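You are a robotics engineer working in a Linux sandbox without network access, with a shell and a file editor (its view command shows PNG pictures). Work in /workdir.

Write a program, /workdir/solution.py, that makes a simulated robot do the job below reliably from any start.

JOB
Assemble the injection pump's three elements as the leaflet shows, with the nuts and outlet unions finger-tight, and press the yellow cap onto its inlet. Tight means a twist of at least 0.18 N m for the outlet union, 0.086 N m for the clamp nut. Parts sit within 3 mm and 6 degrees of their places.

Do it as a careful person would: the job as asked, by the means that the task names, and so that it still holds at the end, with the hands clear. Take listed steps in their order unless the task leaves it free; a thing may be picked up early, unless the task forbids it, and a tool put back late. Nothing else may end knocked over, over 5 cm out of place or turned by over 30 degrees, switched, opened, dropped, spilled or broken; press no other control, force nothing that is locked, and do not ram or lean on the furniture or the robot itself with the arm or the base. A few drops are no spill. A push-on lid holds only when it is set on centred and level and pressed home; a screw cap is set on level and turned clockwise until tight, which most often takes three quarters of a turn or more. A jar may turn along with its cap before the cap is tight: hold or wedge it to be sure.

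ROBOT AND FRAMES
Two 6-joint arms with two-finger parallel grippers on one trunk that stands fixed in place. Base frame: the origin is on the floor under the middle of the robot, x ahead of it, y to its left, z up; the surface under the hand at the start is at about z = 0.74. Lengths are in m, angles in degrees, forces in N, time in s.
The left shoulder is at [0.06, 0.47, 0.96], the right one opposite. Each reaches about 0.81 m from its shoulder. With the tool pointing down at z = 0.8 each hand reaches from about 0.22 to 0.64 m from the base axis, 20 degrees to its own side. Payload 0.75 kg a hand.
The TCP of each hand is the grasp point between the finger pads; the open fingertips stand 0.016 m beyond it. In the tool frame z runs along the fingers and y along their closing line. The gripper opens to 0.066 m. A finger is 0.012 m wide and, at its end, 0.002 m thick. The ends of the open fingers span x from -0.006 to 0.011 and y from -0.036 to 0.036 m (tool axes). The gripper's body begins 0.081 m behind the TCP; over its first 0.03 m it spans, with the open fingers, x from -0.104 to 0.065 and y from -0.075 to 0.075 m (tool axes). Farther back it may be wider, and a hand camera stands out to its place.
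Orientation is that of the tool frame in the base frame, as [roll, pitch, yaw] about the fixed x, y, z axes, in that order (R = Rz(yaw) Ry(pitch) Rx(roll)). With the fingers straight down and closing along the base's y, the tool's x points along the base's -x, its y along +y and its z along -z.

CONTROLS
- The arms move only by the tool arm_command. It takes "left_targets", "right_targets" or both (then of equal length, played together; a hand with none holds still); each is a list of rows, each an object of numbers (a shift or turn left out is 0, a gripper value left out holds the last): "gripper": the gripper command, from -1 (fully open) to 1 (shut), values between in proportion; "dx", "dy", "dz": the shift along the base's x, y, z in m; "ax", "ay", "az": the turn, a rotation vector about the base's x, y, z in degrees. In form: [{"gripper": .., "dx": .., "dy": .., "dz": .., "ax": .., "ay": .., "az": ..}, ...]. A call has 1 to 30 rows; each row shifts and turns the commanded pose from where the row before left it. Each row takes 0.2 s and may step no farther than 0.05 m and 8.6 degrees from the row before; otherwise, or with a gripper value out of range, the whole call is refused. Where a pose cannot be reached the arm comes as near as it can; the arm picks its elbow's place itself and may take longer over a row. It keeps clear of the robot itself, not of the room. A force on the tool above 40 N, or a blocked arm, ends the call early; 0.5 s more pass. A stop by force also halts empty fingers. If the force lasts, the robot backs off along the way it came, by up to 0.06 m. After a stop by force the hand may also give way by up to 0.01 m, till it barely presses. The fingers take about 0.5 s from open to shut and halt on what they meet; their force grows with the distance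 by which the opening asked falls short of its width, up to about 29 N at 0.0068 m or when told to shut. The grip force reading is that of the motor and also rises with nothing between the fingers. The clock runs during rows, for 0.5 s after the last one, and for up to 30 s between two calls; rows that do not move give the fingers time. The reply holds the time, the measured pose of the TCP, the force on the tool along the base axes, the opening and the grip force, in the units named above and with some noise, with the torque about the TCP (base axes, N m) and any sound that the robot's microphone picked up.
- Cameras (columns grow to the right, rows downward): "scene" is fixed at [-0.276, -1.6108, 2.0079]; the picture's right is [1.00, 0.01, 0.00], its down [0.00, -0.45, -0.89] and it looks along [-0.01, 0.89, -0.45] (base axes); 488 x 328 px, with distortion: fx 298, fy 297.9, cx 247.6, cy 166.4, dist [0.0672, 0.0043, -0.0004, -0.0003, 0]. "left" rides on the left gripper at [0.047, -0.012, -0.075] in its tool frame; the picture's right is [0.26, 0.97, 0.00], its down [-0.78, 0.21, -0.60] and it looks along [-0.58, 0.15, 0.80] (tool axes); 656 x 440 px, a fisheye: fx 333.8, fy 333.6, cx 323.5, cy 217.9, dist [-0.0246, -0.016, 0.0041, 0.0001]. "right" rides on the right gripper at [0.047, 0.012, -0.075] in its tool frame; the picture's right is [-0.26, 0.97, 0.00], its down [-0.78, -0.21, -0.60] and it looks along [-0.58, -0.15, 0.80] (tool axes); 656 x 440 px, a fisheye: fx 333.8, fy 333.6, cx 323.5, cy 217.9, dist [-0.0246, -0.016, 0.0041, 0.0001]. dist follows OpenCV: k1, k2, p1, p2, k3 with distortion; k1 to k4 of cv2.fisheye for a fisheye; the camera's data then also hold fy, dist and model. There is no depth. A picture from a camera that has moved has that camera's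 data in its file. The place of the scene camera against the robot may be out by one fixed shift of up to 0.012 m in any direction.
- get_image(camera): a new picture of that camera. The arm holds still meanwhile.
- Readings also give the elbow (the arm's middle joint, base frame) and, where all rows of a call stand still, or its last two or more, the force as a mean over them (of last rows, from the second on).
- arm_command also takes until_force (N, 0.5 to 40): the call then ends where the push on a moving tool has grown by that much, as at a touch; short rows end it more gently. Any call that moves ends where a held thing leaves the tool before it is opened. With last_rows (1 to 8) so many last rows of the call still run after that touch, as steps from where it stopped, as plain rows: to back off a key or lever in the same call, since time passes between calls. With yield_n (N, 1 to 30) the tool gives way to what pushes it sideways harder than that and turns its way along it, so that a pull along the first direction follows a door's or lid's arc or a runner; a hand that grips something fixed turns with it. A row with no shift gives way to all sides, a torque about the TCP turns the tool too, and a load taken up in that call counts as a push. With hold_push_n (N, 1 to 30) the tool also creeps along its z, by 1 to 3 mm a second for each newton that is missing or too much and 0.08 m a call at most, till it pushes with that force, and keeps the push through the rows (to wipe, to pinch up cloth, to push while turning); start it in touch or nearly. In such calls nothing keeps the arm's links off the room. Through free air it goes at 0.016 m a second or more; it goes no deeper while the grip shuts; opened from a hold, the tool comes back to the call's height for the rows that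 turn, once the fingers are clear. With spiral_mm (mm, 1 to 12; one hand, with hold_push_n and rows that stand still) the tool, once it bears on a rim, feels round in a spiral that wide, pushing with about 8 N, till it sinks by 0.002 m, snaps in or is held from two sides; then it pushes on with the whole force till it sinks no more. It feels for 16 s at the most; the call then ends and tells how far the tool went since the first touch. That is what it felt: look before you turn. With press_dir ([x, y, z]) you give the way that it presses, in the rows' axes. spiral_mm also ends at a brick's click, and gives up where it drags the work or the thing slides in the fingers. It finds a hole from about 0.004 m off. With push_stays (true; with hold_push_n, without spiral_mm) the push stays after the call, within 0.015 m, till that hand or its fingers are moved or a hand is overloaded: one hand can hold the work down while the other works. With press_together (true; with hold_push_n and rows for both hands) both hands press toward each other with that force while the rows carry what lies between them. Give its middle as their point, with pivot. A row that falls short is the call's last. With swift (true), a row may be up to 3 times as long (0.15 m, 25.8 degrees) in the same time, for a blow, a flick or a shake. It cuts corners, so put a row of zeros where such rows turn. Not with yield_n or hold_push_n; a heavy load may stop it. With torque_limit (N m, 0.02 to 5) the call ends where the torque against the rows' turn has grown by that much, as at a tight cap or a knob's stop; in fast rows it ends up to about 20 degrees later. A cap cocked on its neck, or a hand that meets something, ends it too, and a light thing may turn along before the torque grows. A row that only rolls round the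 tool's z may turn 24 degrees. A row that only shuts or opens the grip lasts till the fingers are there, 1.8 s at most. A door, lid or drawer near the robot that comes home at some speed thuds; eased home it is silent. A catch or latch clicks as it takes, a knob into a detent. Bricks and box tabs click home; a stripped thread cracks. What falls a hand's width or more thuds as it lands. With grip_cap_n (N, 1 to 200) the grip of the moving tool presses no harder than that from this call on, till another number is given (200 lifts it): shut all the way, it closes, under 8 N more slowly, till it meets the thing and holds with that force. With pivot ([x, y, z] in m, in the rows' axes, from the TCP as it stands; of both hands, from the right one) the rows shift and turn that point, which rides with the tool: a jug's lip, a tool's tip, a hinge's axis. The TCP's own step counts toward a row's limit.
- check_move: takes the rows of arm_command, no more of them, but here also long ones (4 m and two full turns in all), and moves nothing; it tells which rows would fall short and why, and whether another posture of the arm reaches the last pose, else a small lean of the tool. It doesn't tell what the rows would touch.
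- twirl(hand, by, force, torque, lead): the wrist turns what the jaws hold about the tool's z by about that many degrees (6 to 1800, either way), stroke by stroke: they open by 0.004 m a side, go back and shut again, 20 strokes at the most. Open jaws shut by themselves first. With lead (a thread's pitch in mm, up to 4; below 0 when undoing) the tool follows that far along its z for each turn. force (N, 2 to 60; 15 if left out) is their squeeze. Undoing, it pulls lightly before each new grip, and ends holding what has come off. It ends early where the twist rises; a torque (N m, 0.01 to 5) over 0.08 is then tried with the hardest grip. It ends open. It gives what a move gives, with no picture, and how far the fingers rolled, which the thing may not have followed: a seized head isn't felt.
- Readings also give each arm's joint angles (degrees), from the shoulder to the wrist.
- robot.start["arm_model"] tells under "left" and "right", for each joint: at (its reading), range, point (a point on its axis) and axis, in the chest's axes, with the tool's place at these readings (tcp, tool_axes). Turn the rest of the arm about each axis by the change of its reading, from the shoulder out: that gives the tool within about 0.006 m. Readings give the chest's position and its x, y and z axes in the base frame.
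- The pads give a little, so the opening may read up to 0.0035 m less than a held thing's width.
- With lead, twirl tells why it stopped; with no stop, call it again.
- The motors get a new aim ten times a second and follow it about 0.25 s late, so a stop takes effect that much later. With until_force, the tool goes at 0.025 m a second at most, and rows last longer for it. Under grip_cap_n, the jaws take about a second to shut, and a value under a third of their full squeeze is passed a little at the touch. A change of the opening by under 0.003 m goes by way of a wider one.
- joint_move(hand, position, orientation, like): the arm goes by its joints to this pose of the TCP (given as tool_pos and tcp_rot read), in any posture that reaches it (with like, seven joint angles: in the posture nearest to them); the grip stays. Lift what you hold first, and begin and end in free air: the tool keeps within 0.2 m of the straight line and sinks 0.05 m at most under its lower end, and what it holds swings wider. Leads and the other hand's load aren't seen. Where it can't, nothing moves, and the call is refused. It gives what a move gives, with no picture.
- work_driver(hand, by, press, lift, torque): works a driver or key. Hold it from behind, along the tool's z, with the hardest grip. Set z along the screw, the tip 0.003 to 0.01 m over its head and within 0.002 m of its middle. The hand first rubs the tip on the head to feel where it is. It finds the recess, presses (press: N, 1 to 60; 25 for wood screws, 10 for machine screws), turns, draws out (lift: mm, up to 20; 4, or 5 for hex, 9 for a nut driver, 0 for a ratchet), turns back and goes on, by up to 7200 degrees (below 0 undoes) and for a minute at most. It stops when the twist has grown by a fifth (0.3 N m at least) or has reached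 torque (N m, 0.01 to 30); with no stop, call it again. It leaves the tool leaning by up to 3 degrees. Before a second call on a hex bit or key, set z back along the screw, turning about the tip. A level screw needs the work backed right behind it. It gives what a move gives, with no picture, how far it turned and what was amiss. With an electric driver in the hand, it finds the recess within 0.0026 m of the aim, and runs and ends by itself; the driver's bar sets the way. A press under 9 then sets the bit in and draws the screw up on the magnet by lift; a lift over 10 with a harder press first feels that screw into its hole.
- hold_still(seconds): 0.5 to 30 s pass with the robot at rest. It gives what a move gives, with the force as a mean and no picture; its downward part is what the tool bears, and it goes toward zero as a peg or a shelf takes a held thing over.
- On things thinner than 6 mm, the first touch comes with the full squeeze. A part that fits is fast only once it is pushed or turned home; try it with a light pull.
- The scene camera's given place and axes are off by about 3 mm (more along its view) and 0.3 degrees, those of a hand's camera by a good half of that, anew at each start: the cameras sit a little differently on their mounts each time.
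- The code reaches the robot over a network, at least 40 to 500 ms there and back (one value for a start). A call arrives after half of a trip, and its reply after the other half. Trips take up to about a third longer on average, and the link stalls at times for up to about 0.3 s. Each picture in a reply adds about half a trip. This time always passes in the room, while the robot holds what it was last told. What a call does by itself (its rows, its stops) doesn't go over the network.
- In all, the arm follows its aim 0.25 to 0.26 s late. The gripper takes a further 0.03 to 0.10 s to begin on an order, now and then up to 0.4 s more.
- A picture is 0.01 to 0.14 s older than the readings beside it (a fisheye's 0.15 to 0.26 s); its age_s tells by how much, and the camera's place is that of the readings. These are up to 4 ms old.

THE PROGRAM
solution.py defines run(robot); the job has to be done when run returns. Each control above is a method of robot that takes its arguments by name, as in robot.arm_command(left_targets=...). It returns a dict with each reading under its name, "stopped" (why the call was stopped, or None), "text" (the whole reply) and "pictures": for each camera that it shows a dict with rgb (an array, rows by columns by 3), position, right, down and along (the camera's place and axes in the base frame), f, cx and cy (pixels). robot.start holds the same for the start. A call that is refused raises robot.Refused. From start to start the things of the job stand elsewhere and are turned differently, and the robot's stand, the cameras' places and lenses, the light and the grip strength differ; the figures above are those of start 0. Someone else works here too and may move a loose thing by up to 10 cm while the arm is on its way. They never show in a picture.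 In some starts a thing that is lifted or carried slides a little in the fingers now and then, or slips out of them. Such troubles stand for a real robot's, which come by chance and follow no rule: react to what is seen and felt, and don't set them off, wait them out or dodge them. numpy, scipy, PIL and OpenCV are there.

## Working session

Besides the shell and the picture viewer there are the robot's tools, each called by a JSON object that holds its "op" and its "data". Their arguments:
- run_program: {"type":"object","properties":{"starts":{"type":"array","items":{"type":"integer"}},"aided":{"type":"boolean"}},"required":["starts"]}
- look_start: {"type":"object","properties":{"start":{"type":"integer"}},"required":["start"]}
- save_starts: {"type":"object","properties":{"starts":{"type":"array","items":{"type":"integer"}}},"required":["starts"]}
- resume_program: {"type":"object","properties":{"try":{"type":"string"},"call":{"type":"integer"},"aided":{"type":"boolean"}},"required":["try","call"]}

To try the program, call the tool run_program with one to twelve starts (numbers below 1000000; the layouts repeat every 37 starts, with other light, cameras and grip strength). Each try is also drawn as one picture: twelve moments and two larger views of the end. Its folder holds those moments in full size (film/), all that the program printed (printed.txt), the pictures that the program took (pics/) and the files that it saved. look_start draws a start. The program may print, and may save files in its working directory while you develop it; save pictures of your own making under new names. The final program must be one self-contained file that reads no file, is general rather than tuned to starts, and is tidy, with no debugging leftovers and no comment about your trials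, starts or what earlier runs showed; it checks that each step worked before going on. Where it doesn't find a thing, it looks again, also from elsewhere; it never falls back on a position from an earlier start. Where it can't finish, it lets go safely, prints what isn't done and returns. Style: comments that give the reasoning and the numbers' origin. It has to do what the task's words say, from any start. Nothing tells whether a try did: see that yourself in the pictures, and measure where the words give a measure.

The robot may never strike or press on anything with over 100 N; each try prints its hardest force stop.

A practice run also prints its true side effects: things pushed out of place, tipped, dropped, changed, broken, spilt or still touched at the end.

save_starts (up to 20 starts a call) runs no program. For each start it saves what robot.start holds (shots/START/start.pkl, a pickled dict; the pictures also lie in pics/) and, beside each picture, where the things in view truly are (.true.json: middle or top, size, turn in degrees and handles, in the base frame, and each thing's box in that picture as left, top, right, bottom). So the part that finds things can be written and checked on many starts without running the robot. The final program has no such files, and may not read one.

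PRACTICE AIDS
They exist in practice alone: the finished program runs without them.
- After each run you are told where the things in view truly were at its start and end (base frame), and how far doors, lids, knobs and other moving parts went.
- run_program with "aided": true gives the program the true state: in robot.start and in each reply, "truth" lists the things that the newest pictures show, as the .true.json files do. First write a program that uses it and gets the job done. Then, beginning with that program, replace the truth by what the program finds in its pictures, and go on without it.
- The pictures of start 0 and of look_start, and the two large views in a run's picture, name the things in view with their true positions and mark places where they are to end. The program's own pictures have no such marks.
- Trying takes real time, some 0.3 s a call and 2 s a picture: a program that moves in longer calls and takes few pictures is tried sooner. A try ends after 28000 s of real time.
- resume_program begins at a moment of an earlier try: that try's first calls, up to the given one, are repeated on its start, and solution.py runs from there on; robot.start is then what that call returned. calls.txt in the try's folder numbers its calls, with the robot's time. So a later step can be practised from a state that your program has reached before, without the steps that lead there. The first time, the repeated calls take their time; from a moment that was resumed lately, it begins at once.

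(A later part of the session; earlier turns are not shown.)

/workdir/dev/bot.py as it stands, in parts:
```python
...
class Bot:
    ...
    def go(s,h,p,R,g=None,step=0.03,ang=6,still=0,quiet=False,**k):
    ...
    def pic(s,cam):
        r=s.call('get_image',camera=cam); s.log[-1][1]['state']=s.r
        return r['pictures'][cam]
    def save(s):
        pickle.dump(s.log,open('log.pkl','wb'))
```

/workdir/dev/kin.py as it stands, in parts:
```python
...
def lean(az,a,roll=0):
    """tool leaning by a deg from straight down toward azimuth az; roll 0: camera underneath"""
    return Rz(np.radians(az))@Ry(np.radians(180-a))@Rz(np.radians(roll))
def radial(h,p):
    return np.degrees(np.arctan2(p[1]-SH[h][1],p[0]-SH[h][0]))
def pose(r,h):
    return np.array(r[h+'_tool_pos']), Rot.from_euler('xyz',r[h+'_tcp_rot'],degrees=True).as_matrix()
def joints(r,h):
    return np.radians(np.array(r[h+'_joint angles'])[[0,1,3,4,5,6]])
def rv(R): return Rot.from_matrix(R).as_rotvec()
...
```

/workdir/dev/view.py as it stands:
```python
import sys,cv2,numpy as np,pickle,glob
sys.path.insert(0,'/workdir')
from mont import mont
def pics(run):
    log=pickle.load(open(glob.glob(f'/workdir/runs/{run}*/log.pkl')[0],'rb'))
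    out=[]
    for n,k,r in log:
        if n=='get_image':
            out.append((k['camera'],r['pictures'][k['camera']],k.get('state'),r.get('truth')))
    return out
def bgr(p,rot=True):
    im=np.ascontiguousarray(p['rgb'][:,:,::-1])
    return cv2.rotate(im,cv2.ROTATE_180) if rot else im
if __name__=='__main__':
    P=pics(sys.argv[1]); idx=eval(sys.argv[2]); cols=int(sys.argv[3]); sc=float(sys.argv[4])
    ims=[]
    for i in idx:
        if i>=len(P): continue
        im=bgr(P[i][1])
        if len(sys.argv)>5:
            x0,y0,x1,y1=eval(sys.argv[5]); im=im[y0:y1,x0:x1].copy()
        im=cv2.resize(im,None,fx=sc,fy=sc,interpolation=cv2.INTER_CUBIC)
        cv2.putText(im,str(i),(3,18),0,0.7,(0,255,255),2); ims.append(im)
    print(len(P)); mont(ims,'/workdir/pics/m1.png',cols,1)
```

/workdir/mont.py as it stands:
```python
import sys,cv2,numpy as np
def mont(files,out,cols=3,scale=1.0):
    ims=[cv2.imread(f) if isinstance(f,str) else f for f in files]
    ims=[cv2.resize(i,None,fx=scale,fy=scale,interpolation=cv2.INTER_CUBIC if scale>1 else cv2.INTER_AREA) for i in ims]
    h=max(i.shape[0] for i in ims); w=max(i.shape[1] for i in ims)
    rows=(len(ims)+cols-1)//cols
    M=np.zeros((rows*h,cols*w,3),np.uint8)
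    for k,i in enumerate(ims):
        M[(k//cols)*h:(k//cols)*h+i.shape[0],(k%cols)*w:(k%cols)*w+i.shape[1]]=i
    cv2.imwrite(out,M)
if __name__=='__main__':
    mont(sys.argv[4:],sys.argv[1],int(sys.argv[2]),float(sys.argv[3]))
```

View /workdir/pics/m2.png

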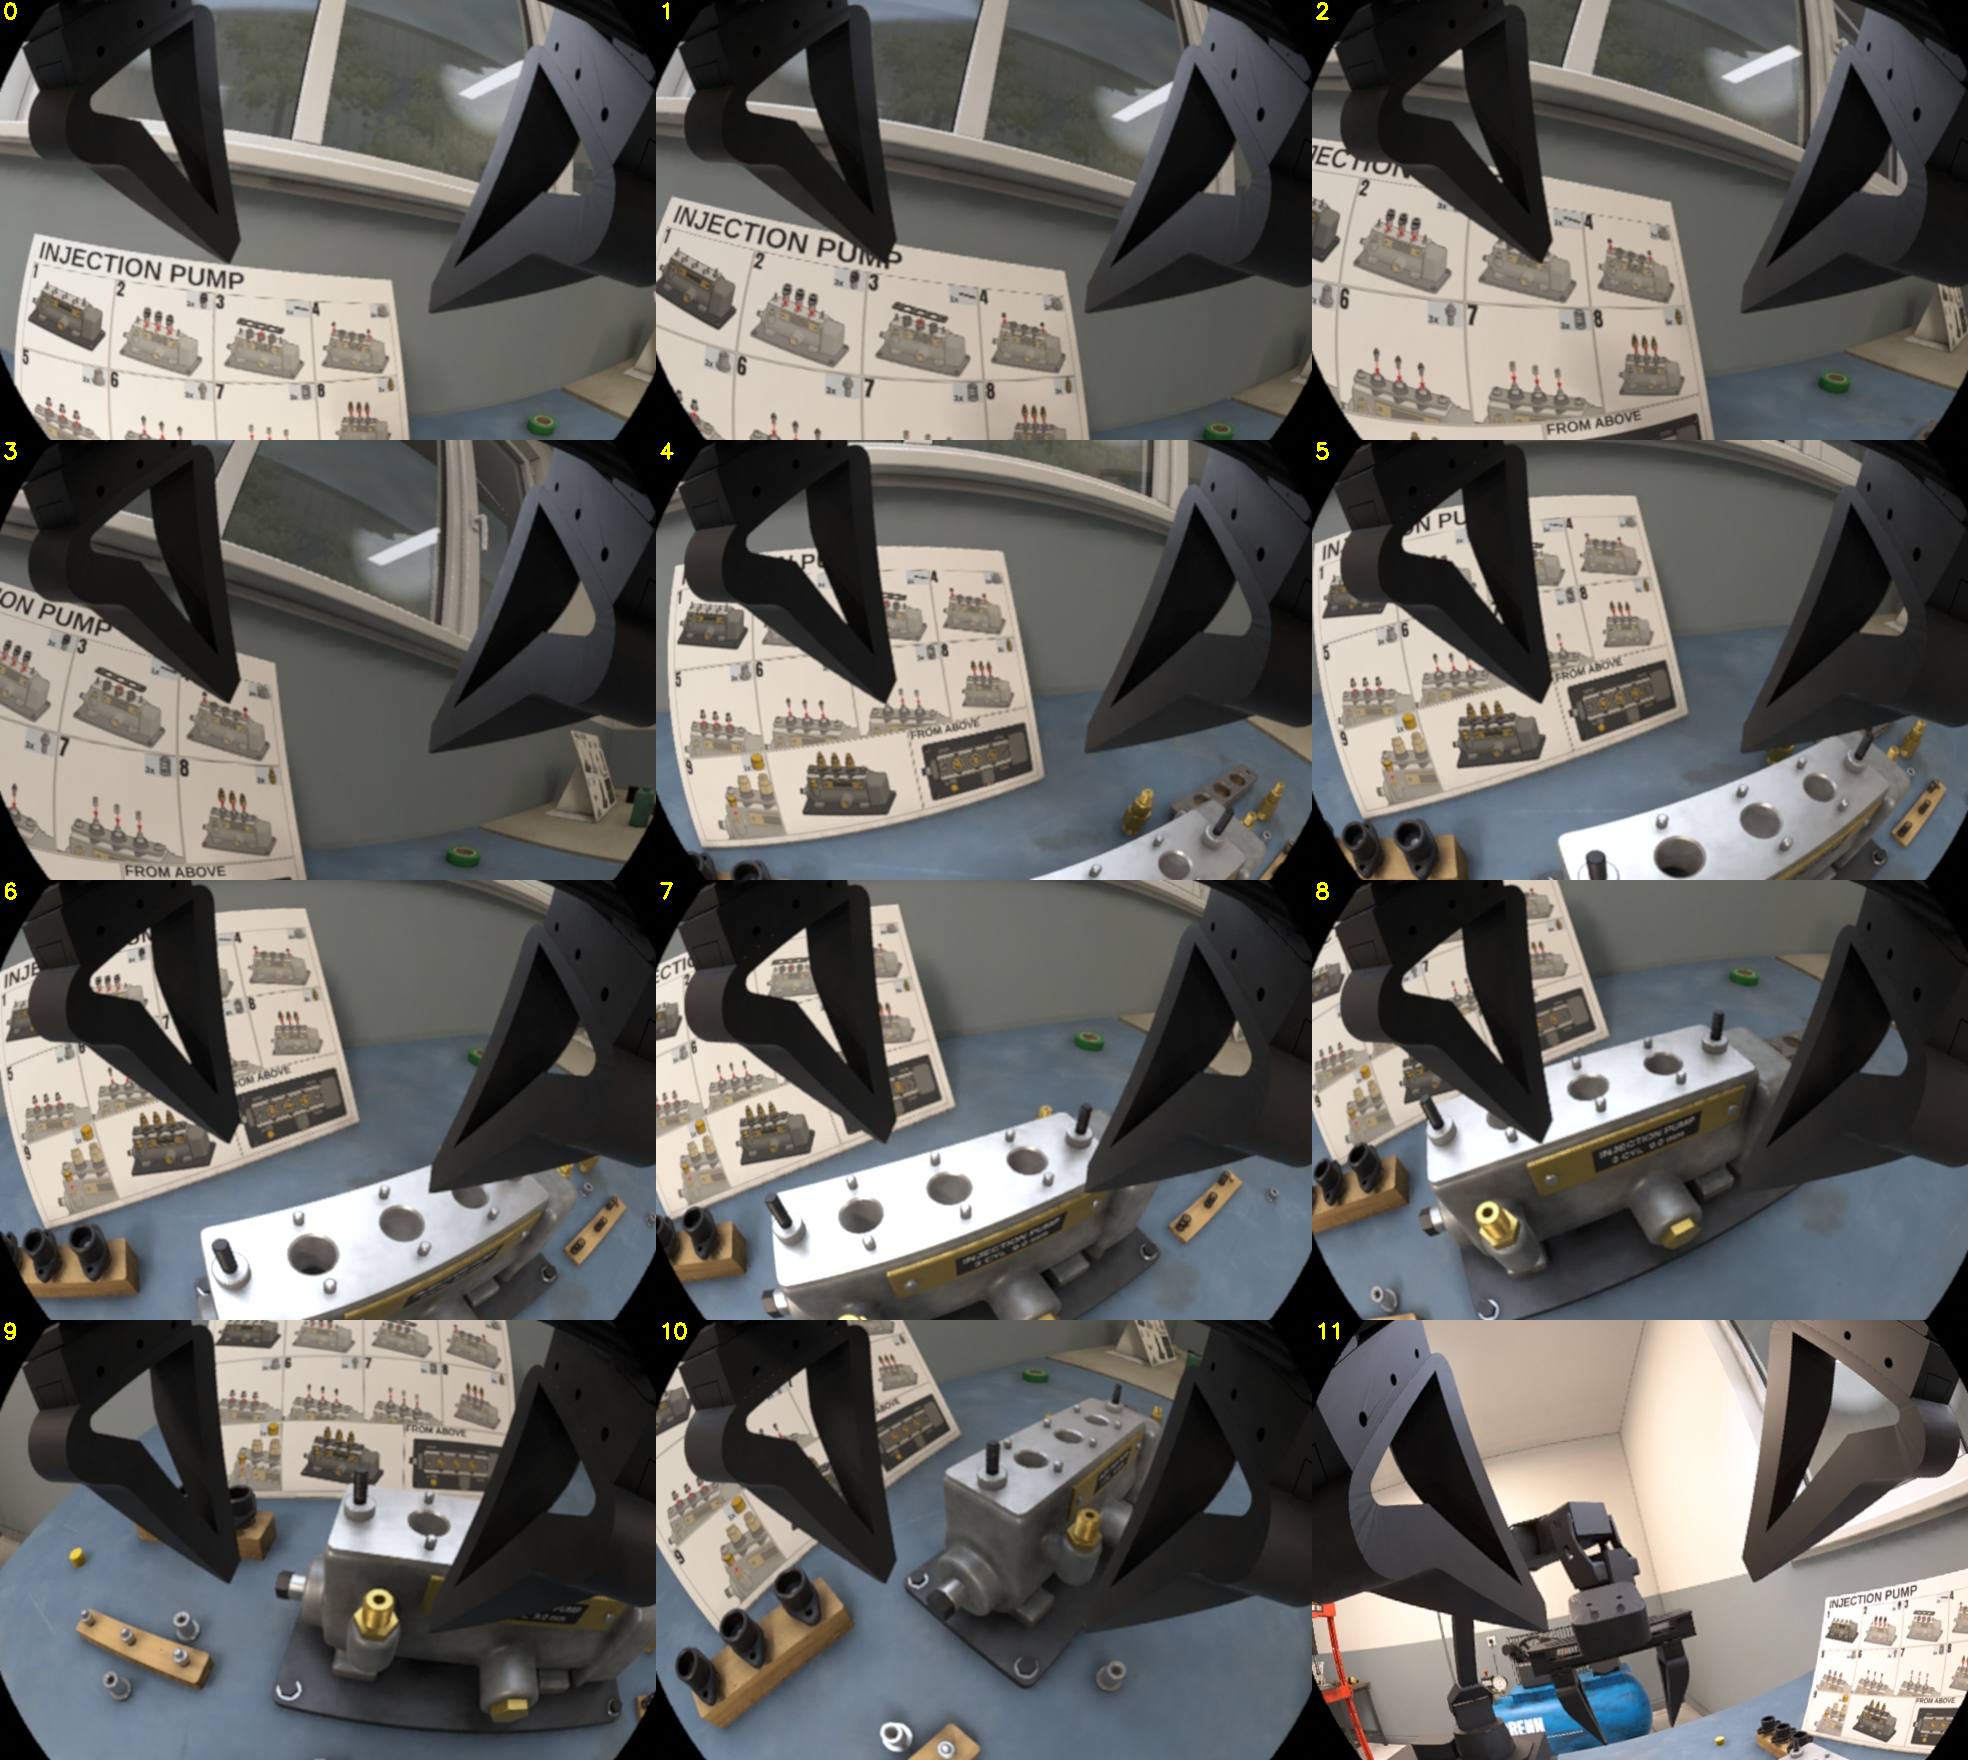

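View /workdir/pics/m1.png

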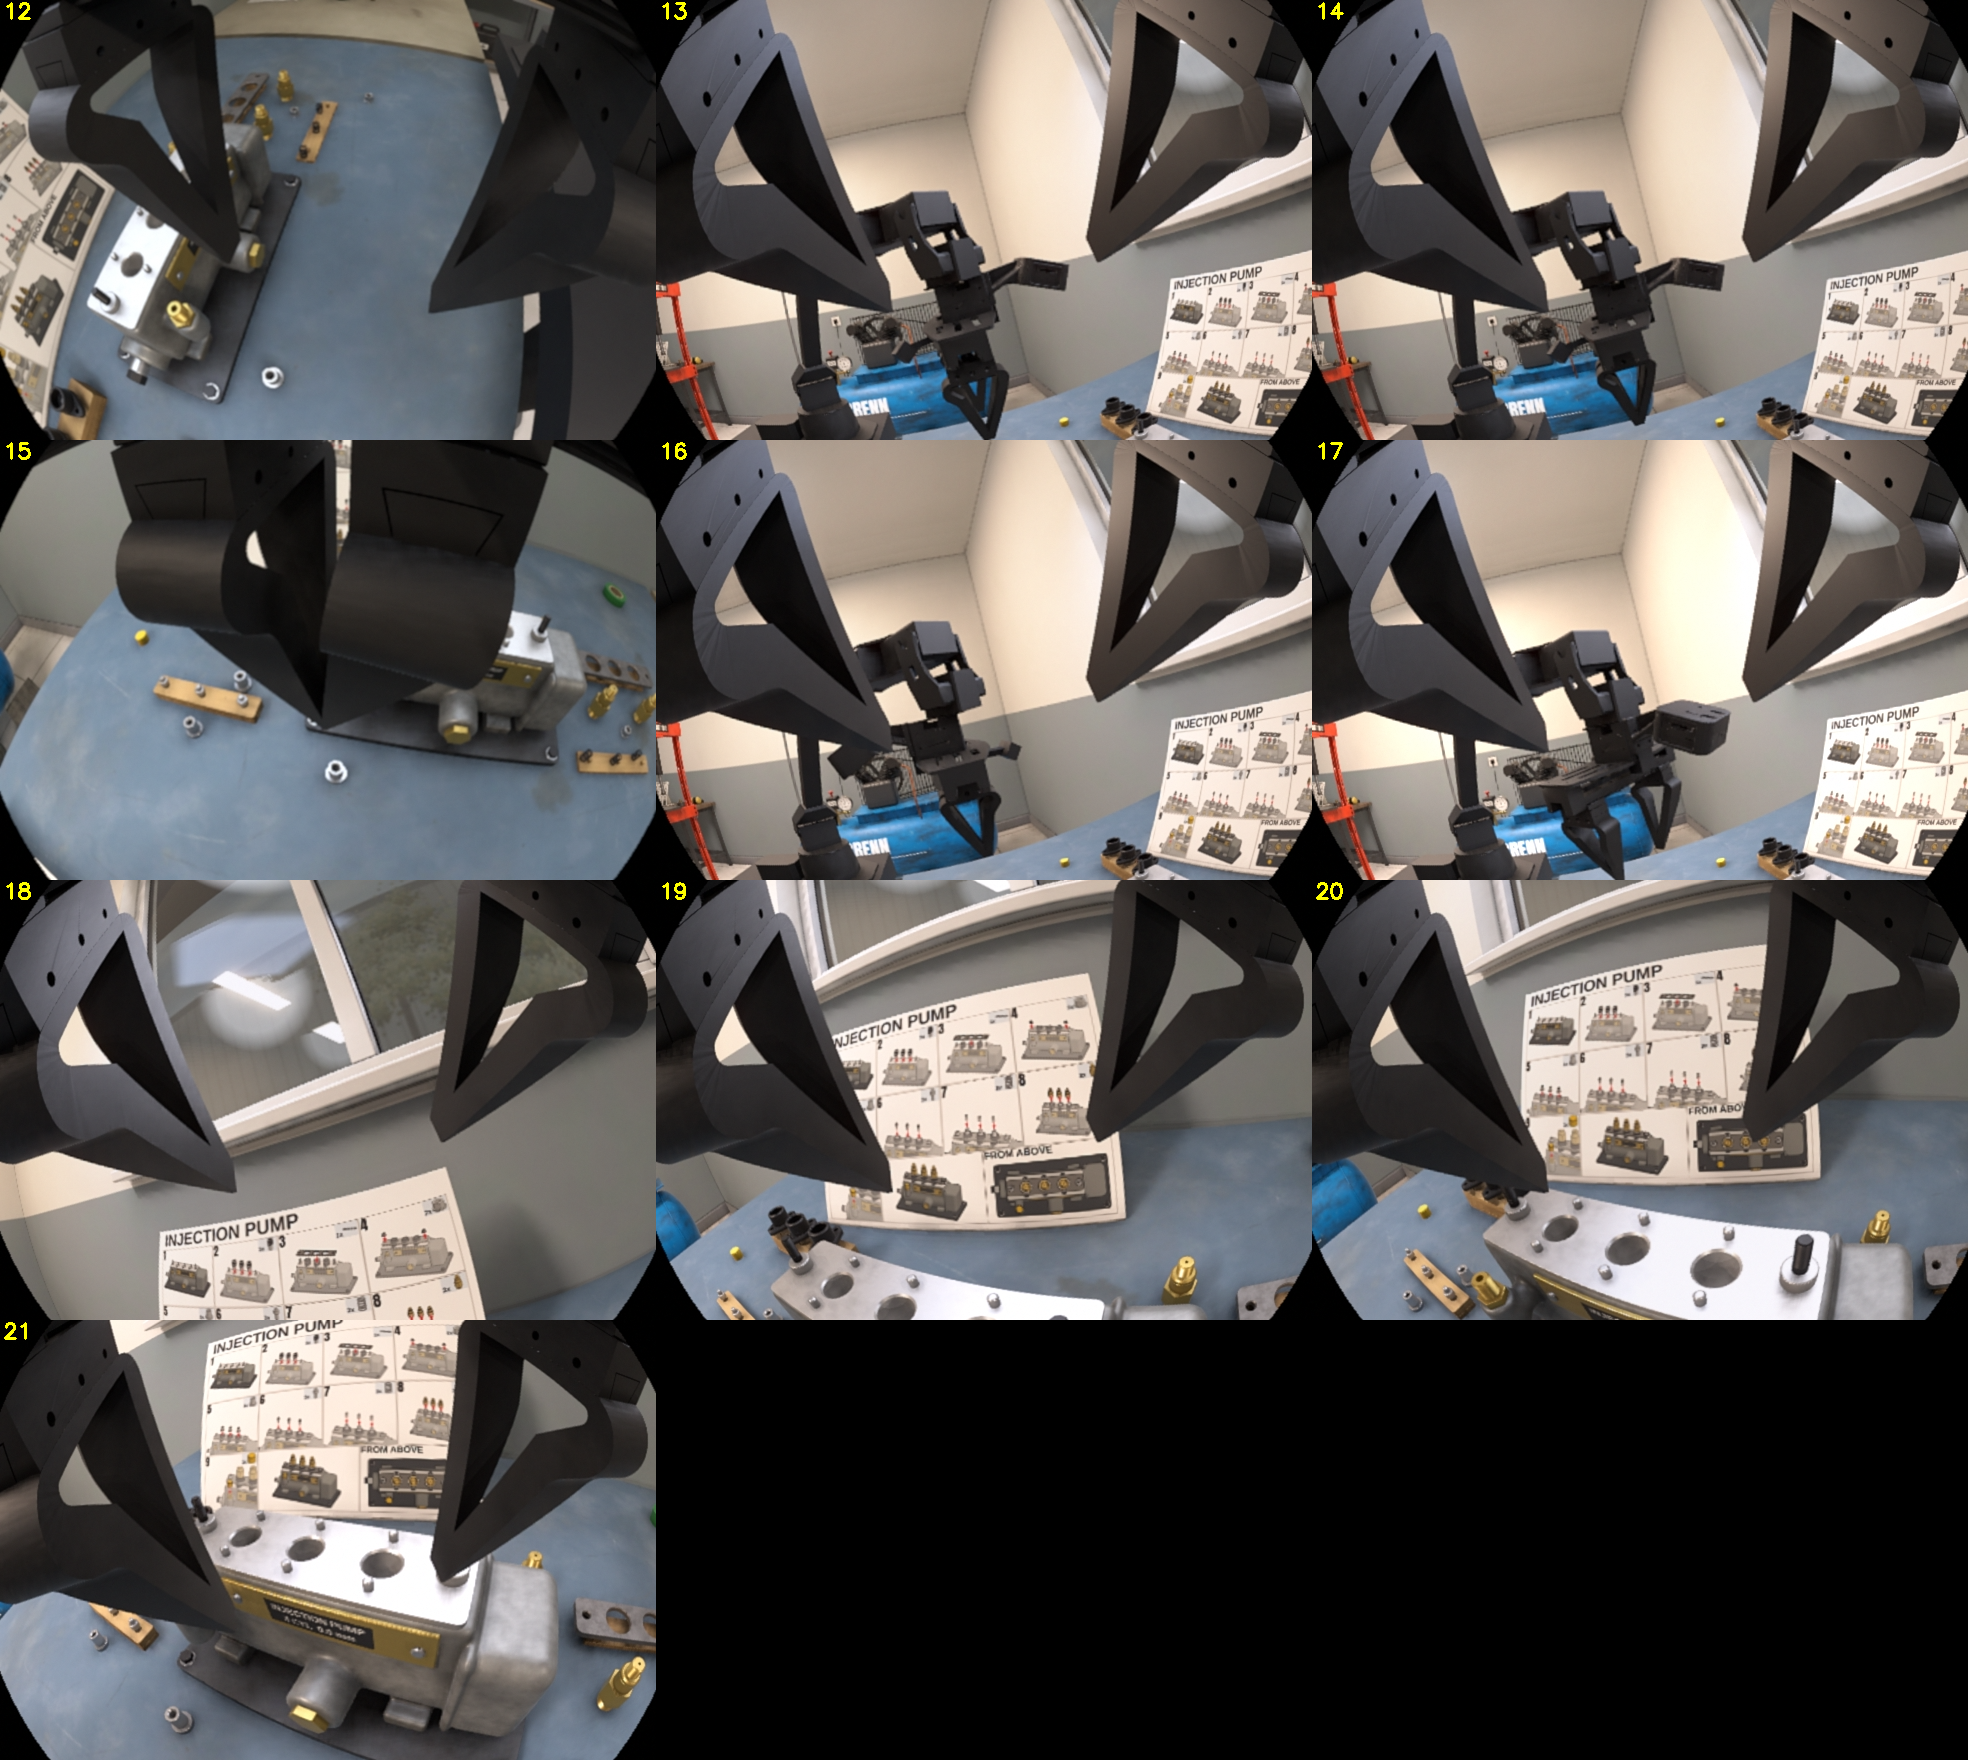

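```bash
cd /workdir
cat > solution.py <<'E'
import sys; sys.path.insert(0,'/workdir/dev')
from bot import *
def run(robot):
    b=Bot(robot)
    def view(h,p,daz,a,roll=0):
        if b.go(h,p,lean(radial(h,p)+daz,a,roll),still=2): b.pic(h)
    try:
        b.go('right',[0.35,-0.35,1.05],lean(0,0))
        L='left'
        for v in [([0.45,0.25,0.98],0,-15),([0.50,0.30,0.92],0,-10),([0.40,0.15,0.92],30,0),([0.52,0.15,0.96],0,0),([0.47,0.29,0.83],0,0),([0.46,0.29,0.81],0,30),([0.45,0.29,0.80],30,42),([0.45,0.29,0.80],-30,42),([0.50,0.33,0.81],10,40),([0.50,0.24,0.82],0,15),
                  ([0.60,0.31,0.86],0,10),([0.62,0.31,0.85],0,30),([0.60,0.32,0.83],-20,45),([0.62,0.36,0.85],-50,40),([0.62,0.26,0.86],40,35),([0.63,0.3,0.88],0,0),([0.58,0.45,0.82],0,10),([0.56,0.45,0.79],0,40),([0.55,0.4,0.9],-40,25),
                  ([0.50,0.20,0.95],0,20),([0.56,0.12,0.93],0,30),([0.56,0.10,0.93],40,40),([0.57,0.10,0.93],-40,40),([0.57,0.05,0.93],0,40),([0.58,0.0,0.93],0,50),([0.57,0.0,0.93],25,50),([0.57,0.0,0.93],-25,50),([0.52,0.08,0.93],0,15),([0.47,0.10,0.90],0,35),([0.44,0.05,0.88],20,45),([0.42,0.0,0.86],0,30),([0.40,0.10,0.82],20,20),([0.42,0.12,0.80],0,40),([0.40,0.1,0.98],30,-10)]:
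            view(L,*v)
        b.go(L,[0.35,0.35,1.05],lean(-20,0))
        R='right'
        for v in [([0.45,-0.25,0.98],0,-15),([0.50,-0.30,0.92],0,-10),([0.40,-0.15,0.92],-30,0),([0.52,-0.15,0.96],0,0),([0.49,-0.24,0.83],0,0),([0.48,-0.24,0.81],0,30),([0.47,-0.24,0.80],30,42),([0.47,-0.24,0.80],-30,42),([0.43,-0.35,0.79],0,10),([0.42,-0.35,0.78],0,40),([0.52,-0.33,0.83],0,40),([0.53,-0.23,0.84],0,30),
                  ([0.60,-0.29,0.86],0,10),([0.63,-0.28,0.86],0,20),([0.63,-0.30,0.86],50,35),([0.62,-0.26,0.87],-40,35),([0.63,-0.3,0.9],0,0),([0.55,-0.38,0.9],40,25),
                  ([0.50,-0.20,0.95],0,20),([0.56,-0.10,0.93],0,30),([0.56,-0.08,0.93],40,40),([0.57,-0.08,0.93],-40,40),([0.57,-0.04,0.93],0,40),([0.58,0.01,0.93],0,50),([0.57,0.0,0.93],25,50),([0.57,0.0,0.93],-25,50),([0.52,-0.06,0.93],0,15),([0.47,-0.08,0.90],0,35),([0.44,-0.03,0.88],-20,45),([0.42,0.0,0.86],0,30),([0.40,-0.10,0.82],-20,20),([0.40,-0.1,0.98],-30,-10)]:
            view(R,*v)
    finally:
        b.save(); print('wall',time.time()-b.t0)
E
```

```text
(no output)
```

{"op": "run_program", "data": {"starts": [0,1], "aided": true}}

```text
start 0: the program ran to its end; ended at 197 s after 130 calls; force stops 0; side effects: none; picture: runs/005_start0/film.png
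truly, at the start (base frame, m): flanged barrel middle [0.65, 0.363, 0.776], turned -90.0 degrees; valve seat middle [0.453, 0.29, 0.751], turned -72.0 degrees; delivery valve middle [0.495, 0.353, 0.759], turned -90.0 degrees; delivery spring middle [0.498, -0.182, 0.755], turned -103.0 degrees; flanged barrel middle [0.65, 0.305, 0.776], turned -90.0 degrees; valve seat middle [0.529, 0.255, 0.751], turned -97.0 degrees; delivery valve middle [0.495, 0.295, 0.759], turned -90.0 degrees; delivery spring middle [0.495, -0.239, 0.755], turned -89.0 degrees; flanged barrel middle [0.65, 0.247, 0.776], turned -90.0 degrees; valve seat middle [0.443, 0.117, 0.751], turned -79.0 degrees; delivery valve middle [0.495, 0.237, 0.759], turned -90.0 degrees; delivery spring middle [0.503, -0.289, 0.755], turned -84.0 degrees; clamp plate middle [0.65, -0.28, 0.759], turned -90.0 degrees; outlet union middle [0.676, -0.125, 0.769], turned -80.0 degrees; outlet union middle [0.575, -0.222, 0.769], turned -90.0 degrees; outlet union middle [0.578, -0.331, 0.769], turned -101.0 degrees
truly, at the end (base frame, m): flanged barrel middle [0.65, 0.363, 0.776], turned -90.0 degrees; valve seat middle [0.453, 0.29, 0.751], turned -72.0 degrees; delivery spring middle [0.498, -0.182, 0.755], turned -103.0 degrees; flanged barrel middle [0.65, 0.305, 0.776], turned -90.0 degrees; valve seat middle [0.529, 0.255, 0.751], turned -97.0 degrees; delivery valve middle [0.495, 0.295, 0.759], turned -90.0 degrees; delivery spring middle [0.495, -0.239, 0.755], turned -89.0 degrees; flanged barrel middle [0.65, 0.247, 0.776], turned -90.0 degrees; valve seat middle [0.443, 0.117, 0.751], turned -79.0 degrees; delivery valve middle [0.495, 0.237, 0.759], turned -90.0 degrees; delivery spring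 middle [0.503, -0.289, 0.755], turned -84.0 degrees; clamp plate middle [0.65, -0.28, 0.759], turned -90.0 degrees; outlet union middle [0.676, -0.125, 0.769], turned -80.0 degrees; outlet union middle [0.575, -0.222, 0.769], turned -90.0 degrees; outlet union middle [0.578, -0.331, 0.769], turned -101.0 degrees; clamp nut middle [0.546, -0.285, 0.746], turned -73.0 degrees
1 -2.1  0.8] [11.4  4.4 27.3] dq [ -7.27   5.04  -8.3   24.37  12.8  -41.07] None [2.3, 0.1, 2.3]
go right [ 0.63 -0.3   0.86] err [ -3.2  -0.4 -12.4] [ 1.9  5.9 29.8] dq [ -1.81  23.65 -43.25  -1.25  38.9  -10.86] None [18.0, 1.3, -2.8]
go right [ 0.62 -0.26  0.87] err [ -5.3  -2.9 -14.2] [ 3.8  0.3 29.6] dq [ -7.13  -5.35  12.79  27.19  22.41 -49.02] None [13.1, 5.6, -4.0]
unreachable right [0.63, -0.3, 0.9]
go right [ 0.55 -0.38  0.9 ] err [-4.2  0.9  1.4] [ 6.6  8.  28.2] dq [ -3.92  11.39 -18.28   5.3   28.15 -24.73] None [-10.9, 0.9, -0.9]
go right [ 0.5  -0.2   0.95] err [ -5.1  -2.8 -15. ] [ 9.8  8.6 27.6] dq [ -8.49   5.66  -4.91  24.7   11.13 -42.9 ] None [1.2, 0.0, -3.6]
go right [ 0.56 -0.1   0.93] err [-1.5 -5.1 -2.4] [ 5.3  5.  29.1] dq [ -7.6    5.36  -8.62  26.44  13.69 -43.29] None [-6.8, -4.1, 0.8]
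go right [ 0.56 -0.08  0.93] err [-1.1 -4.1  3.8] [-0.9  2.4 23.4] dq [ -2.76  22.56 -44.53   2.45  35.18  -6.75] None [-0.9, 0.5, 2.8]
go right [ 0.57 -0.08  0.93] err [ -4.4  -8.3 -10.7] [ 1.6  2.5 23.5] dq [ -5.76  -7.84  15.5   18.06 -19.48 -31.54] None [-0.7, -0.9, -0.7]
go right [ 0.57 -0.04  0.93] err [-5.8 -6.6 -5.2] [ 1.1  3.2 23.6] dq [ -6.19   3.07  -5.1   27.18  11.4  -40.65] None [-14.4, -8.9, -1.6]
go right [0.58 0.01 0.93] err [-4.6 -8.4 -4.8] [-2.6  1.2 23.9] dq [ -6.2    3.57  -7.27  31.9   15.15 -46.13] None [-13.8, -10.5, 0.0]
go right [0.57 0.   0.93] err [-3.6 -6.2 -1.4] [-1.7 -0.5 23.5] dq [ -4.24  19.11 -37.87   3.66  32.54 -10.73] None [-4.5, -1.9, 2.7]
go right [0.57 0.   0.93] err [ -2.   -8.6 -21.4] [-3.   2.7 23.2] dq [ -6.38  -3.47   8.84  33.3  -12.71 -47.69] None [11.7, 9.6, -2.5]
go right [ 0.52 -0.06  0.93] err [-0.9 -4.8 -2.8] [ 8.   9.5 19.8] dq [ -5.92   7.29 -12.51  17.54  11.36 -23.4 ] None [9.4, 6.0, 2.4]
go right [ 0.47 -0.08  0.9 ] err [ -9.5 -13.  -19.7] [ 1.2  7.  22.8] dq [ -7.57   3.42  -2.66  32.6   13.02 -49.68] None [1.1, 1.4, -4.7]
go right [ 0.44 -0.03  0.88] err [-4.9 -7.  -7.6] [-0.9  2.7 23.6] dq [  -7.7    -1.78    3.54 -106.94   35.46   87.41] None [6.6, 5.6, -3.2]
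go right [0.42 0.   0.86] err [-7.2 -7.2 -1.6] [ 2.8  6.8 22.3] dq [ -6.44   2.08  -3.4   28.39  11.33 -43.73] None [-8.8, -8.8, 0.9]
go right [ 0.4  -0.1   0.82] err [-6.7 -9.5 -8.6] [ 8.   7.1 21.5] dq [ -8.12  -0.37   3.41  36.26  -1.66 -55.1 ] None [8.2, 7.1, -4.2]
go right [ 0.4  -0.1   0.98] err [-3.4 -4.8  0.4] [17.7  7.4 13.3] dq [ -6.18  -5.07  10.81  15.39  -7.81 -21.57] None [-11.3, -8.9, -3.0]
wall 268.42288422584534

start 1: the program ran to its end; ended at 184 s after 130 calls; force stops 0; side effects: none; picture: runs/005_start1/film.png
truly, at the start (base frame, m): flanged barrel middle [0.65, 0.363, 0.776], turned -90.0 degrees; valve seat middle [0.551, 0.361, 0.751], turned -93.0 degrees; delivery valve middle [0.495, 0.353, 0.759], turned -90.0 degrees; delivery spring middle [0.488, -0.183, 0.755], turned -84.0 degrees; flanged barrel middle [0.65, 0.305, 0.776], turned -90.0 degrees; valve seat middle [0.443, 0.211, 0.751], turned -110.0 degrees; delivery valve middle [0.495, 0.295, 0.759], turned -90.0 degrees; delivery spring middle [0.503, -0.245, 0.755], turned -83.0 degrees; flanged barrel middle [0.65, 0.247, 0.776], turned -90.0 degrees; valve seat middle [0.564, 0.237, 0.751], turned -118.0 degrees; delivery valve middle [0.495, 0.237, 0.759], turned -90.0 degrees; delivery spring middle [0.491, -0.3, 0.755], turned -83.0 degrees; clamp plate middle [0.65, -0.28, 0.759], turned -90.0 degrees; outlet union middle [0.582, -0.195, 0.769], turned -71.0 degrees; outlet union middle [0.594, -0.276, 0.769], turned -83.0 degrees; outlet union middle [0.569, -0.329, 0.769], turned -93.0 degrees
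truly, at the end (base frame, m): flanged barrel middle [0.65, 0.363, 0.776], turned -90.0 degrees; valve seat middle [0.551, 0.361, 0.751], turned -93.0 degrees; flanged barrel middle [0.65, 0.305, 0.776], turned -90.0 degrees; valve seat middle [0.443, 0.211, 0.751], turned -110.0 degrees; delivery valve middle [0.495, 0.295, 0.759], turned -90.0 degrees; delivery spring middle [0.503, -0.245, 0.755], turned -83.0 degrees; flanged barrel middle [0.65, 0.247, 0.776], turned -90.0 degrees; valve seat middle [0.564, 0.237, 0.751], turned -118.0 degrees; delivery valve middle [0.495, 0.237, 0.759], turned -90.0 degrees; delivery spring middle [0.491, -0.3, 0.755], turned -83.0 degrees; clamp plate middle [0.65, -0.28, 0.759], turned -90.0 degrees; outlet union middle [0.582, -0.195, 0.769], turned -71.0 degrees; outlet union middle [0.594, -0.276, 0.769], turned -83.0 degrees; outlet union middle [0.569, -0.329, 0.769], turned -93.0 degrees; clamp nut middle [0.514, -0.401, 0.746], turned -89.0 degrees; clamp nut middle [0.523, -0.356, 0.746], turned -68.0 degrees
.2] dq [ -7.4    5.12  -8.65  24.1   13.14 -40.84] None [-3.0, -0.4, 1.3]
go right [ 0.63 -0.3   0.86] err [-2.3 -1.7 -1. ] [ 1.8  5.1 29.3] dq [ -1.94  21.49 -41.18  -1.29  38.11 -11.  ] None [-17.1, -1.5, 1.1]
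go right [ 0.62 -0.26  0.87] err [ -4.8  -2.9 -14.8] [ 4.   0.3 29.5] dq [ -7.19  -5.22  12.7   27.43  22.49 -49.12] None [11.4, 3.6, -4.2]
unreachable right [0.63, -0.3, 0.9]
go right [ 0.55 -0.38  0.9 ] err [-2.1 -0.8  2.6] [ 6.8  8.  28. ] dq [ -4.16  11.69 -19.     5.37  28.59 -24.51] None [-10.6, 0.6, -0.4]
go right [ 0.5  -0.2   0.95] err [ -2.8  -1.7 -13. ] [ 9.8  8.6 27.5] dq [ -8.5    6.05  -5.94  24.65  11.74 -42.56] None [3.7, 2.1, -3.8]
go right [ 0.56 -0.1   0.93] err [-4.2 -2.5 -1.1] [ 5.   5.1 29.2] dq [ -7.17   5.22  -8.72  25.99  13.95 -42.75] None [-11.1, -6.8, -0.5]
go right [ 0.56 -0.08  0.93] err [-3.2 -6.7 -5.7] [-0.9  4.5 23.1] dq [ -3.    22.99 -43.51   2.89  35.57  -6.26] None [-3.7, -2.2, 1.3]
go right [ 0.57 -0.08  0.93] err [ -4.8  -9.1 -10.8] [ 1.9  2.5 23.3] dq [ -5.85  -8.05  15.91  18.28 -19.78 -31.43] None [-4.4, -3.6, -2.6]
go right [ 0.57 -0.04  0.93] err [-4.9 -6.6 -3.7] [ 0.9  3.6 23.5] dq [ -6.21   3.47  -6.28  26.65  12.46 -39.87] None [-11.3, -7.6, -0.3]
go right [0.58 0.01 0.93] err [-6.2 -7.3 -4.7] [-2.5  1.3 23.6] dq [ -5.98   3.31  -6.79  31.73  14.76 -45.73] None [-11.6, -8.0, 1.6]
go right [0.57 0.   0.93] err [-4.2 -8.3 -9.6] [-2.2  0.8 23.3] dq [ -4.35  19.5  -37.43   3.48  32.83 -10.29] None [-2.2, -1.5, 0.4]
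go right [0.57 0.   0.93] err [ -4.   -8.1 -23.1] [-3.3  2.8 23.8] dq [ -6.3   -3.56   9.24  33.75 -12.86 -48.58] None [9.1, 7.0, -3.6]
go right [ 0.52 -0.06  0.93] err [-2.8 -6.4 -5. ] [ 7.8 10.2 20. ] dq [ -5.99   7.16 -11.88  17.71  11.62 -23.58] None [6.9, 4.9, 2.3]
go right [ 0.47 -0.08  0.9 ] err [ -2.9  -8.9 -12.9] [ 1.6  6.1 22.7] dq [ -7.6    3.76  -4.45  32.17  13.41 -49.07] None [10.0, 7.8, -3.6]
go right [ 0.44 -0.03  0.88] err [-4.7 -8.4 -8.9] [-1.2  2.8 23.5] dq [  -7.79   -1.74    3.61 -107.46   35.62   87.85] None [6.0, 5.6, -3.3]
go right [0.42 0.   0.86] err [-4.8 -8.6 -0.4] [ 2.8  6.7 22.5] dq [ -6.78   2.09  -3.64  28.51  11.67 -44.29] None [-8.0, -8.0, 0.5]
go right [ 0.4  -0.1   0.82] err [-5.7 -8.6 -8.9] [ 7.7  7.5 21.1] dq [-8.070e+00 -1.000e-02  2.670e+00  3.557e+01 -9.500e-01 -5.402e+01] None [7.5, 6.9, -4.6]
go right [ 0.4  -0.1   0.98] err [-2.8 -8.4  1.1] [17.6  7.3 13. ] dq [ -6.51  -5.53  11.46  15.29  -7.87 -21.63] None [-10.4, -8.5, -2.1]
wall 265.10358572006226
```

```bash
cd /workdir; ls runs; tail -1 runs/005*/printed.txt runs/006*/printed.txt; grep -h unreach runs/005*/printed.txt
```

```text
002_start1
003_start0
004_start0
005_start0
005_start1
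unreachable left [0.63, 0.3, 0.88]
unreachable right [0.63, -0.3, 0.9]
unreachable left [0.63, 0.3, 0.88]
unreachable right [0.63, -0.3, 0.9]tail: option used in invalid context -- 1
```

```bash
cd /workdir; stat -c '%y %n' runs/005*/solution.py runs/005*/log.pkl; python3 - <<'E'
import sys; sys.path.insert(0,'/workdir/dev')
from kin import *
import pickle
log=pickle.load(open('runs/005_start0/log.pkl','rb'))
np.set_printoptions(suppress=True,precision=1,linewidth=200)
keys=set()
for n,k,r in log[1:]:
    keys|=set(r)
    if n!='arm_command': continue
    h='left' if 'left_targets' in k else 'right'
    p,R=k['cmd'][h]; p1,R1=pose(r,h)
    extra=[l for l in r['text'].split('\n') if not l.startswith(('left_','right_','t:','chest','truth')) and 'joints allow' not in l]
    print(h[0],len(k[h+'_targets']),r['t'],(p1-p)*1000,np.degrees(rv(R1@R.T)),np.degrees(joints(r,h)),extra)
print(keys)
E
```

```text
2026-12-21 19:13:37.247596218 +0000 runs/005_start0/solution.py
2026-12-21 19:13:37.448952566 +0000 runs/005_start1/solution.py
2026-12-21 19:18:08.713599485 +0000 runs/005_start0/log.pkl
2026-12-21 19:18:05.393599314 +0000 runs/005_start1/log.pkl
r 10 2.8 [-1.   0.7  3.8] [ 0.1  0.7 -0.2] [ 22.5  -8.4 100.6   0.3  88.4  22.6] []
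l 8 5.2 [ 1.3 -1.8  0.9] [-0.8  0.3  0.4] [ 29.2  30.   63.    0.9 101.9   0. ] []
l 6 7.7 [0.4 0.6 7.6] [-0.9 -0.1  0.3] [20.7 32.3 68.7  0.8 88.6 -0.4] []
l 9 10.8 [-1.7  0.4 -7.6] [ 0.7  1.  -0.1] [43.3 25.8 82.1  0.1 73.3 29.8] []
l 7 13.6 [-1.3  0.1 -0.5] [-0.6  0.5  0. ] [34.6 48.  33.8  0.8 98.4 -0.1] []
l 9 16.7 [-6.2  1.4 -8.5] [-0.4  1.1  0. ] [23.5 29.2 95.7  0.9 56.  -0.8] []
l 8 19.6 [-2.7  2.6 -3.3] [-0.   1.2 -0.2] [ 23.7  20.  123.2   5.8   8.   -6.2] []
l 8 23.0 [-0.6  0.4  5.2] [-0.5 -0.5 -0.7] [  36.6   22.7  128.  -101.    26.6  135.3] []
l 13 25.7 [-3.6 -1.  -3.2] [ 1.1  0.1 30. ] [  25.6   21.5  132.8 -175.8   15.5  176.1] ['left hand out of reach, approached as far as the arm can: row 6 (row 6: joint 4, 6 at its end (1 is at the shoulder); short by 0.001 m and 3.0 degrees)']
l 10 29.1 [-3.4  0.5  2. ] [ 2.8  0.2 29.8] [ 31.3  27.  114.8 -70.3  34.9 111.4] []
l 8 32.0 [-4.9  0.7  1.9] [13.1 -6.4 26. ] [ 36.4  33.7  90.9 -28.   51.7  49.9] []
l 7 34.8 [-4.7  0.5 -1.5] [16.5 -4.1 24.6] [ 23.9  46.1  59.4 -21.7  73.4  36.7] []
l 6 37.5 [ -4.5  -0.3 -13.6] [ 8.2 -0.3 29.1] [ 24.   41.1  76.7 -33.4  46.6  54.9] []
l 7 40.2 [ -3.1  -1.2 -10.2] [ 0.6  1.5 30.1] [ 19.1  33.  102.5 -78.2   9.6  88. ] []
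l 7 41.9 [-20.2 -29.5 -29.3] [-0.6 -2.6 49.3] [ 15.7  32.5 102.6 -50.6   4.4  52.7] ["left hand out of reach, approached as far as the arm can: row 2 (row 2: the arm can't take that pose from this posture; short by 0.008 m and 4.0 degrees)"]
l 16 46.1 [-18.  -19.5 -17.3] [ 7.7 -1.7 41.7] [ 35.6  70.7  21.2 -40.5  96.7  93.5] ['left hand out of reach, approached as far as the arm can: row 14 (row 14: joint 2 at its end (1 is at the shoulder); short by 0.007 m and 5.0 degrees)']
l 9 49.2 [-20.7 -21.  -24.3] [23.9 -3.7 35.6] [ 15.9  44.   79.2 -32.6  64.4  64.1] []
l 8 52.4 [-21.6 -18.9 -19.8] [ 2.8 -3.3 42.3] [ 19.3  37.3 108.6 -78.5  38.2 125.5] []
l 11 55.9 [-25.4 -23.2 -25.5] [  6.4 -10.6  40.2] [ 17.2  16.3 112.7 -34.6  25.   35.2] []
l 10 59.2 [-22.3 -20.9 -16.2] [ 12.1 -11.8  38.4] [ 46.6  27.7  80.6 -33.8  68.4  62.9] []
l 6 61.7 [-20.  -20.3 -17. ] [ 6.  -7.9 41.3] [ 48.   44.3  57.2 -36.4  66.   63.8] []
l 9 64.3 [-20.  -14.  -17.6] [ 4.5 -1.3 29.9] [ 51.4  67.3  15.4 -42.9  94.7  78.6] ['left hand out of reach, approached as far as the arm can: row 6 (row 6: the arm is stretched; short by 0.003 m and 5.0 degrees)']
l 16 68.8 [-22.2 -14.  -31. ] [ 0.5 -2.3 30.3] [ 37.   34.2  80.2   9.1  25.3 -16.3] []
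l 9 72.0 [-22.8 -14.  -20.5] [ 1.9 -3.1 30.1] [ 49.9  46.   57.2 -37.2  50.3  57. ] []
l 4 74.1 [-22.8 -10.3 -23.6] [-1.8  0.5 30.5] [ 52.1  51.7  50.9 -44.5  43.6  65.1] []
l 7 76.5 [-18.2 -10.1 -20.8] [-2.  -1.  25.3] [ 55.8  69.   16.6 -46.4  71.6  70.5] ['left hand out of reach, approached as far as the arm can: row 5 (row 5: joint 2 at its end (1 is at the shoulder); short by 0.001 m and 4.0 degrees)']
l 11 80.2 [-20.  -12.6 -37.3] [-0.8  2.8 25.4] [44.5 45.5 64.9  0.2 20.6  3.3] []
l 10 83.5 [-20.9 -10.2 -18.3] [ 9.  -9.  21.9] [ 48.8  46.2  49.1 -20.2  75.2  32.4] []
l 6 86.0 [-18.7  -7.7 -27.9] [ 3.6 -3.5 25.3] [ 52.5  28.9  93.6 -42.3  36.6  64.1] []
l 5 88.4 [-22.   -8.5 -16.9] [-0.4 -1.2 24.9] [ 63.1  35.7  88.3 -59.3  46.8  99.3] []
l 7 91.2 [-22.9  -8.6 -18. ] [ 3.3 -6.3 24.1] [ 62.3  39.9  78.5 -34.8  41.9  54.4] []
l 7 93.9 [-22.5 -10.1 -24.2] [ 9.9 -6.4 22.4] [ 60.1  38.6  88.7 -32.5  52.6  73.2] []
l 7 96.7 [-20.9 -10.4 -22.4] [ 1.4 -2.8 25.2] [ 56.9  34.2 111.5 -89.   25.9 117.9] []
l 12 100.4 [-18.7 -12.  -16.3] [19.8 -8.2 14.4] [ 53.4  49.9  32.1  -9.6 117.4  49.4] []
l 9 103.7 [-19.9 -16.8 -15.7] [16.6 -7.2 17.8] [ 37.6  -6.7 104.4 -16.4  89.5  36.7] []
r 8 106.1 [-1.7  0.   2.4] [ 0.8  0.7 -0.7] [ 29.   29.4  63.8   1.1 102.    0.2] []
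r 6 108.6 [-0.2 -1.6  4. ] [ 1.   0.4 -0.3] [20.5 32.6 69.   1.  88.5 -0.5] []
r 9 111.8 [-2.4  0.6 -5.6] [-0.3  1.5  0.2] [43.2 25.8 81.7  0.8 73.9 29.4] []
r 7 114.5 [-2.2  3.7  3.5] [ 1.2  0.2 -0.3] [34.9 47.9 33.2  1.1 98.4  0.5] []
r 8 117.5 [-6.7 -1.2 -8.8] [0.1 1.7 0.1] [28.  36.1 83.2  1.  62.3 -0.7] []
r 8 120.4 [-4.5 -4.1 -5.6] [0.2 1.6 0.3] [ 27.9  25.  114.1   6.5  12.3  -6.9] []
r 8 123.4 [-3.4 -1.5  4.6] [0.4 0.8 0.5] [  18.2   27.   118.4   87.6   26.9 -120.5] []
r 13 126.1 [-2.9 -3.4 -4.4] [-0.3  0.6 31.3] [  28.6   25.5  124.2  173.7   11.1 -175.4] ['right hand out of reach, approached as far as the arm can: row 7 (row 7: joint 4, 6 at its end (1 is at the shoulder); short by 0.001 m and 5.0 degrees)']
r 9 129.7 [-6.3 -0.3  4.6] [15.9  5.6 25. ] [  7.5  24.1 115.5  31.3  43.4 -57.8] []
r 8 132.6 [-0.9 -2.   6.8] [ 1.5  0.4 30. ] [   3.8   21.5  136.7  105.8   29.2 -144.3] []
r 6 135.1 [-5.9 -4.7  3.2] [ 1.9  0.9 29.7] [   5.8   23.4  115.4   71.2   27.9 -101.6] []
r 6 137.6 [-6.9 -3.2  0.6] [ 6.1  3.7 29. ] [ 18.2  30.5  95.9  39.9  38.7 -64.6] []
r 6 140.1 [-3.  -1.9 -1.7] [15.7  6.1 25. ] [ 11.2  47.8  56.1  21.5  74.8 -36.5] []
r 4 142.2 [-3.1 -2.1  0.8] [11.4  4.4 27.3] [ 11.2  47.8  56.8  24.3  64.9 -41.1] []
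r 11 145.8 [ -3.2  -0.4 -12.4] [ 1.9  5.9 29.8] [  5.2  67.4  24.9  35.9  93.7 -88.9] []
r 17 150.6 [ -5.3  -2.9 -14.2] [ 3.8  0.3 29.6] [21.6 34.9 85.5 -8.  25.4 18.7] []
r 14 154.7 [-4.2  0.9  1.4] [ 6.6  8.  28.2] [ -0.7  33.7  76.   29.7  76.8 -85.9] []
r 9 157.8 [ -5.1  -2.8 -15. ] [ 9.8  8.6 27.6] [ 23.1  25.9  80.9  24.6  65.1 -42.9] []
r 6 160.4 [-1.5 -5.1 -2.4] [ 5.3  5.  29.1] [ 28.9  42.5  55.8  26.4  62.2 -43.2] []
r 10 163.3 [-1.1 -4.1  3.8] [-0.9  2.4 23.4] [ 26.4  65.9  12.4  38.2  91.6 -69.5] ['right hand out of reach, approached as far as the arm can: row 8 (row 8: the arm is stretched; short by 0.002 m and 5.0 degrees)']
r 16 167.9 [ -4.4  -8.3 -10.7] [ 1.6  2.5 23.5] [ 40.3  37.   69.9 -16.9  37.7  30.2] []
r 10 171.2 [-5.8 -6.6 -5.2] [ 1.1  3.2 23.6] [ 33.9  45.   54.5  27.   49.8 -40.5] []
r 4 173.3 [-4.6 -8.4 -4.8] [-2.6  1.2 23.9] [ 36.5  50.9  47.   31.9  43.5 -46.1] []
r 7 176.1 [-3.6 -6.2 -1.4] [-1.7 -0.5 23.5] [ 31.8  68.1  13.3  41.7  73.5 -62.9] []
r 11 179.6 [ -2.   -8.6 -21.4] [-3.   2.7 23.2] [42.9 45.  61.1 -5.  27.8  4.9] []
r 10 182.9 [-0.9 -4.8 -2.8] [ 8.   9.5 19.8] [ 35.8  56.1  26.8  17.5  88.3 -23.4] []
r 6 185.7 [ -9.5 -13.  -19.7] [ 1.2  7.  22.8] [ 36.   29.6  88.8  32.6  40.4 -49.7] []
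r 5 188.0 [-4.9 -7.  -7.6] [-0.9  2.7 23.6] [ 47.6  28.5  97.3  19.4  12.7 -22. ] []
r 7 190.8 [-7.2 -7.2 -1.6] [ 2.8  6.8 22.3] [ 46.1  38.   77.4  28.3  44.7 -43.6] []
r 7 193.5 [-6.7 -9.5 -8.6] [ 8.   7.1 21.5] [ 42.4  29.5 101.1  22.6  33.1 -22. ] []
r 8 196.5 [-3.4 -4.8  0.4] [17.7  7.4 13.3] [39.4 33.4 58.7 20.2 94.7  7.2] []
{'chest axes', 'right_gripper_force', 'left_joint angles', 'left_tcp_rot', 'right_joint angles', 'right_wrist_force', 'right_torque', 'stopped', 'left_torque', 'left hand out of reach, approached as far as the arm can', 'left_elbow', "left joints allow a turn about the tool's z of", 't', 'right_elbow', 'text', 'taken', 'truth', "right joints allow a turn about the tool's z of", 'right_grip_width', 'left_wrist_force', 'right hand out of reach, approached as far as the arm can', 'right_tcp_rot', 'pictures', 'left_grip_width', 'left_gripper_force', 'right_tool_pos', 'chest position', 'left_tool_pos', 'right_mean force', 'left_mean force'}
```

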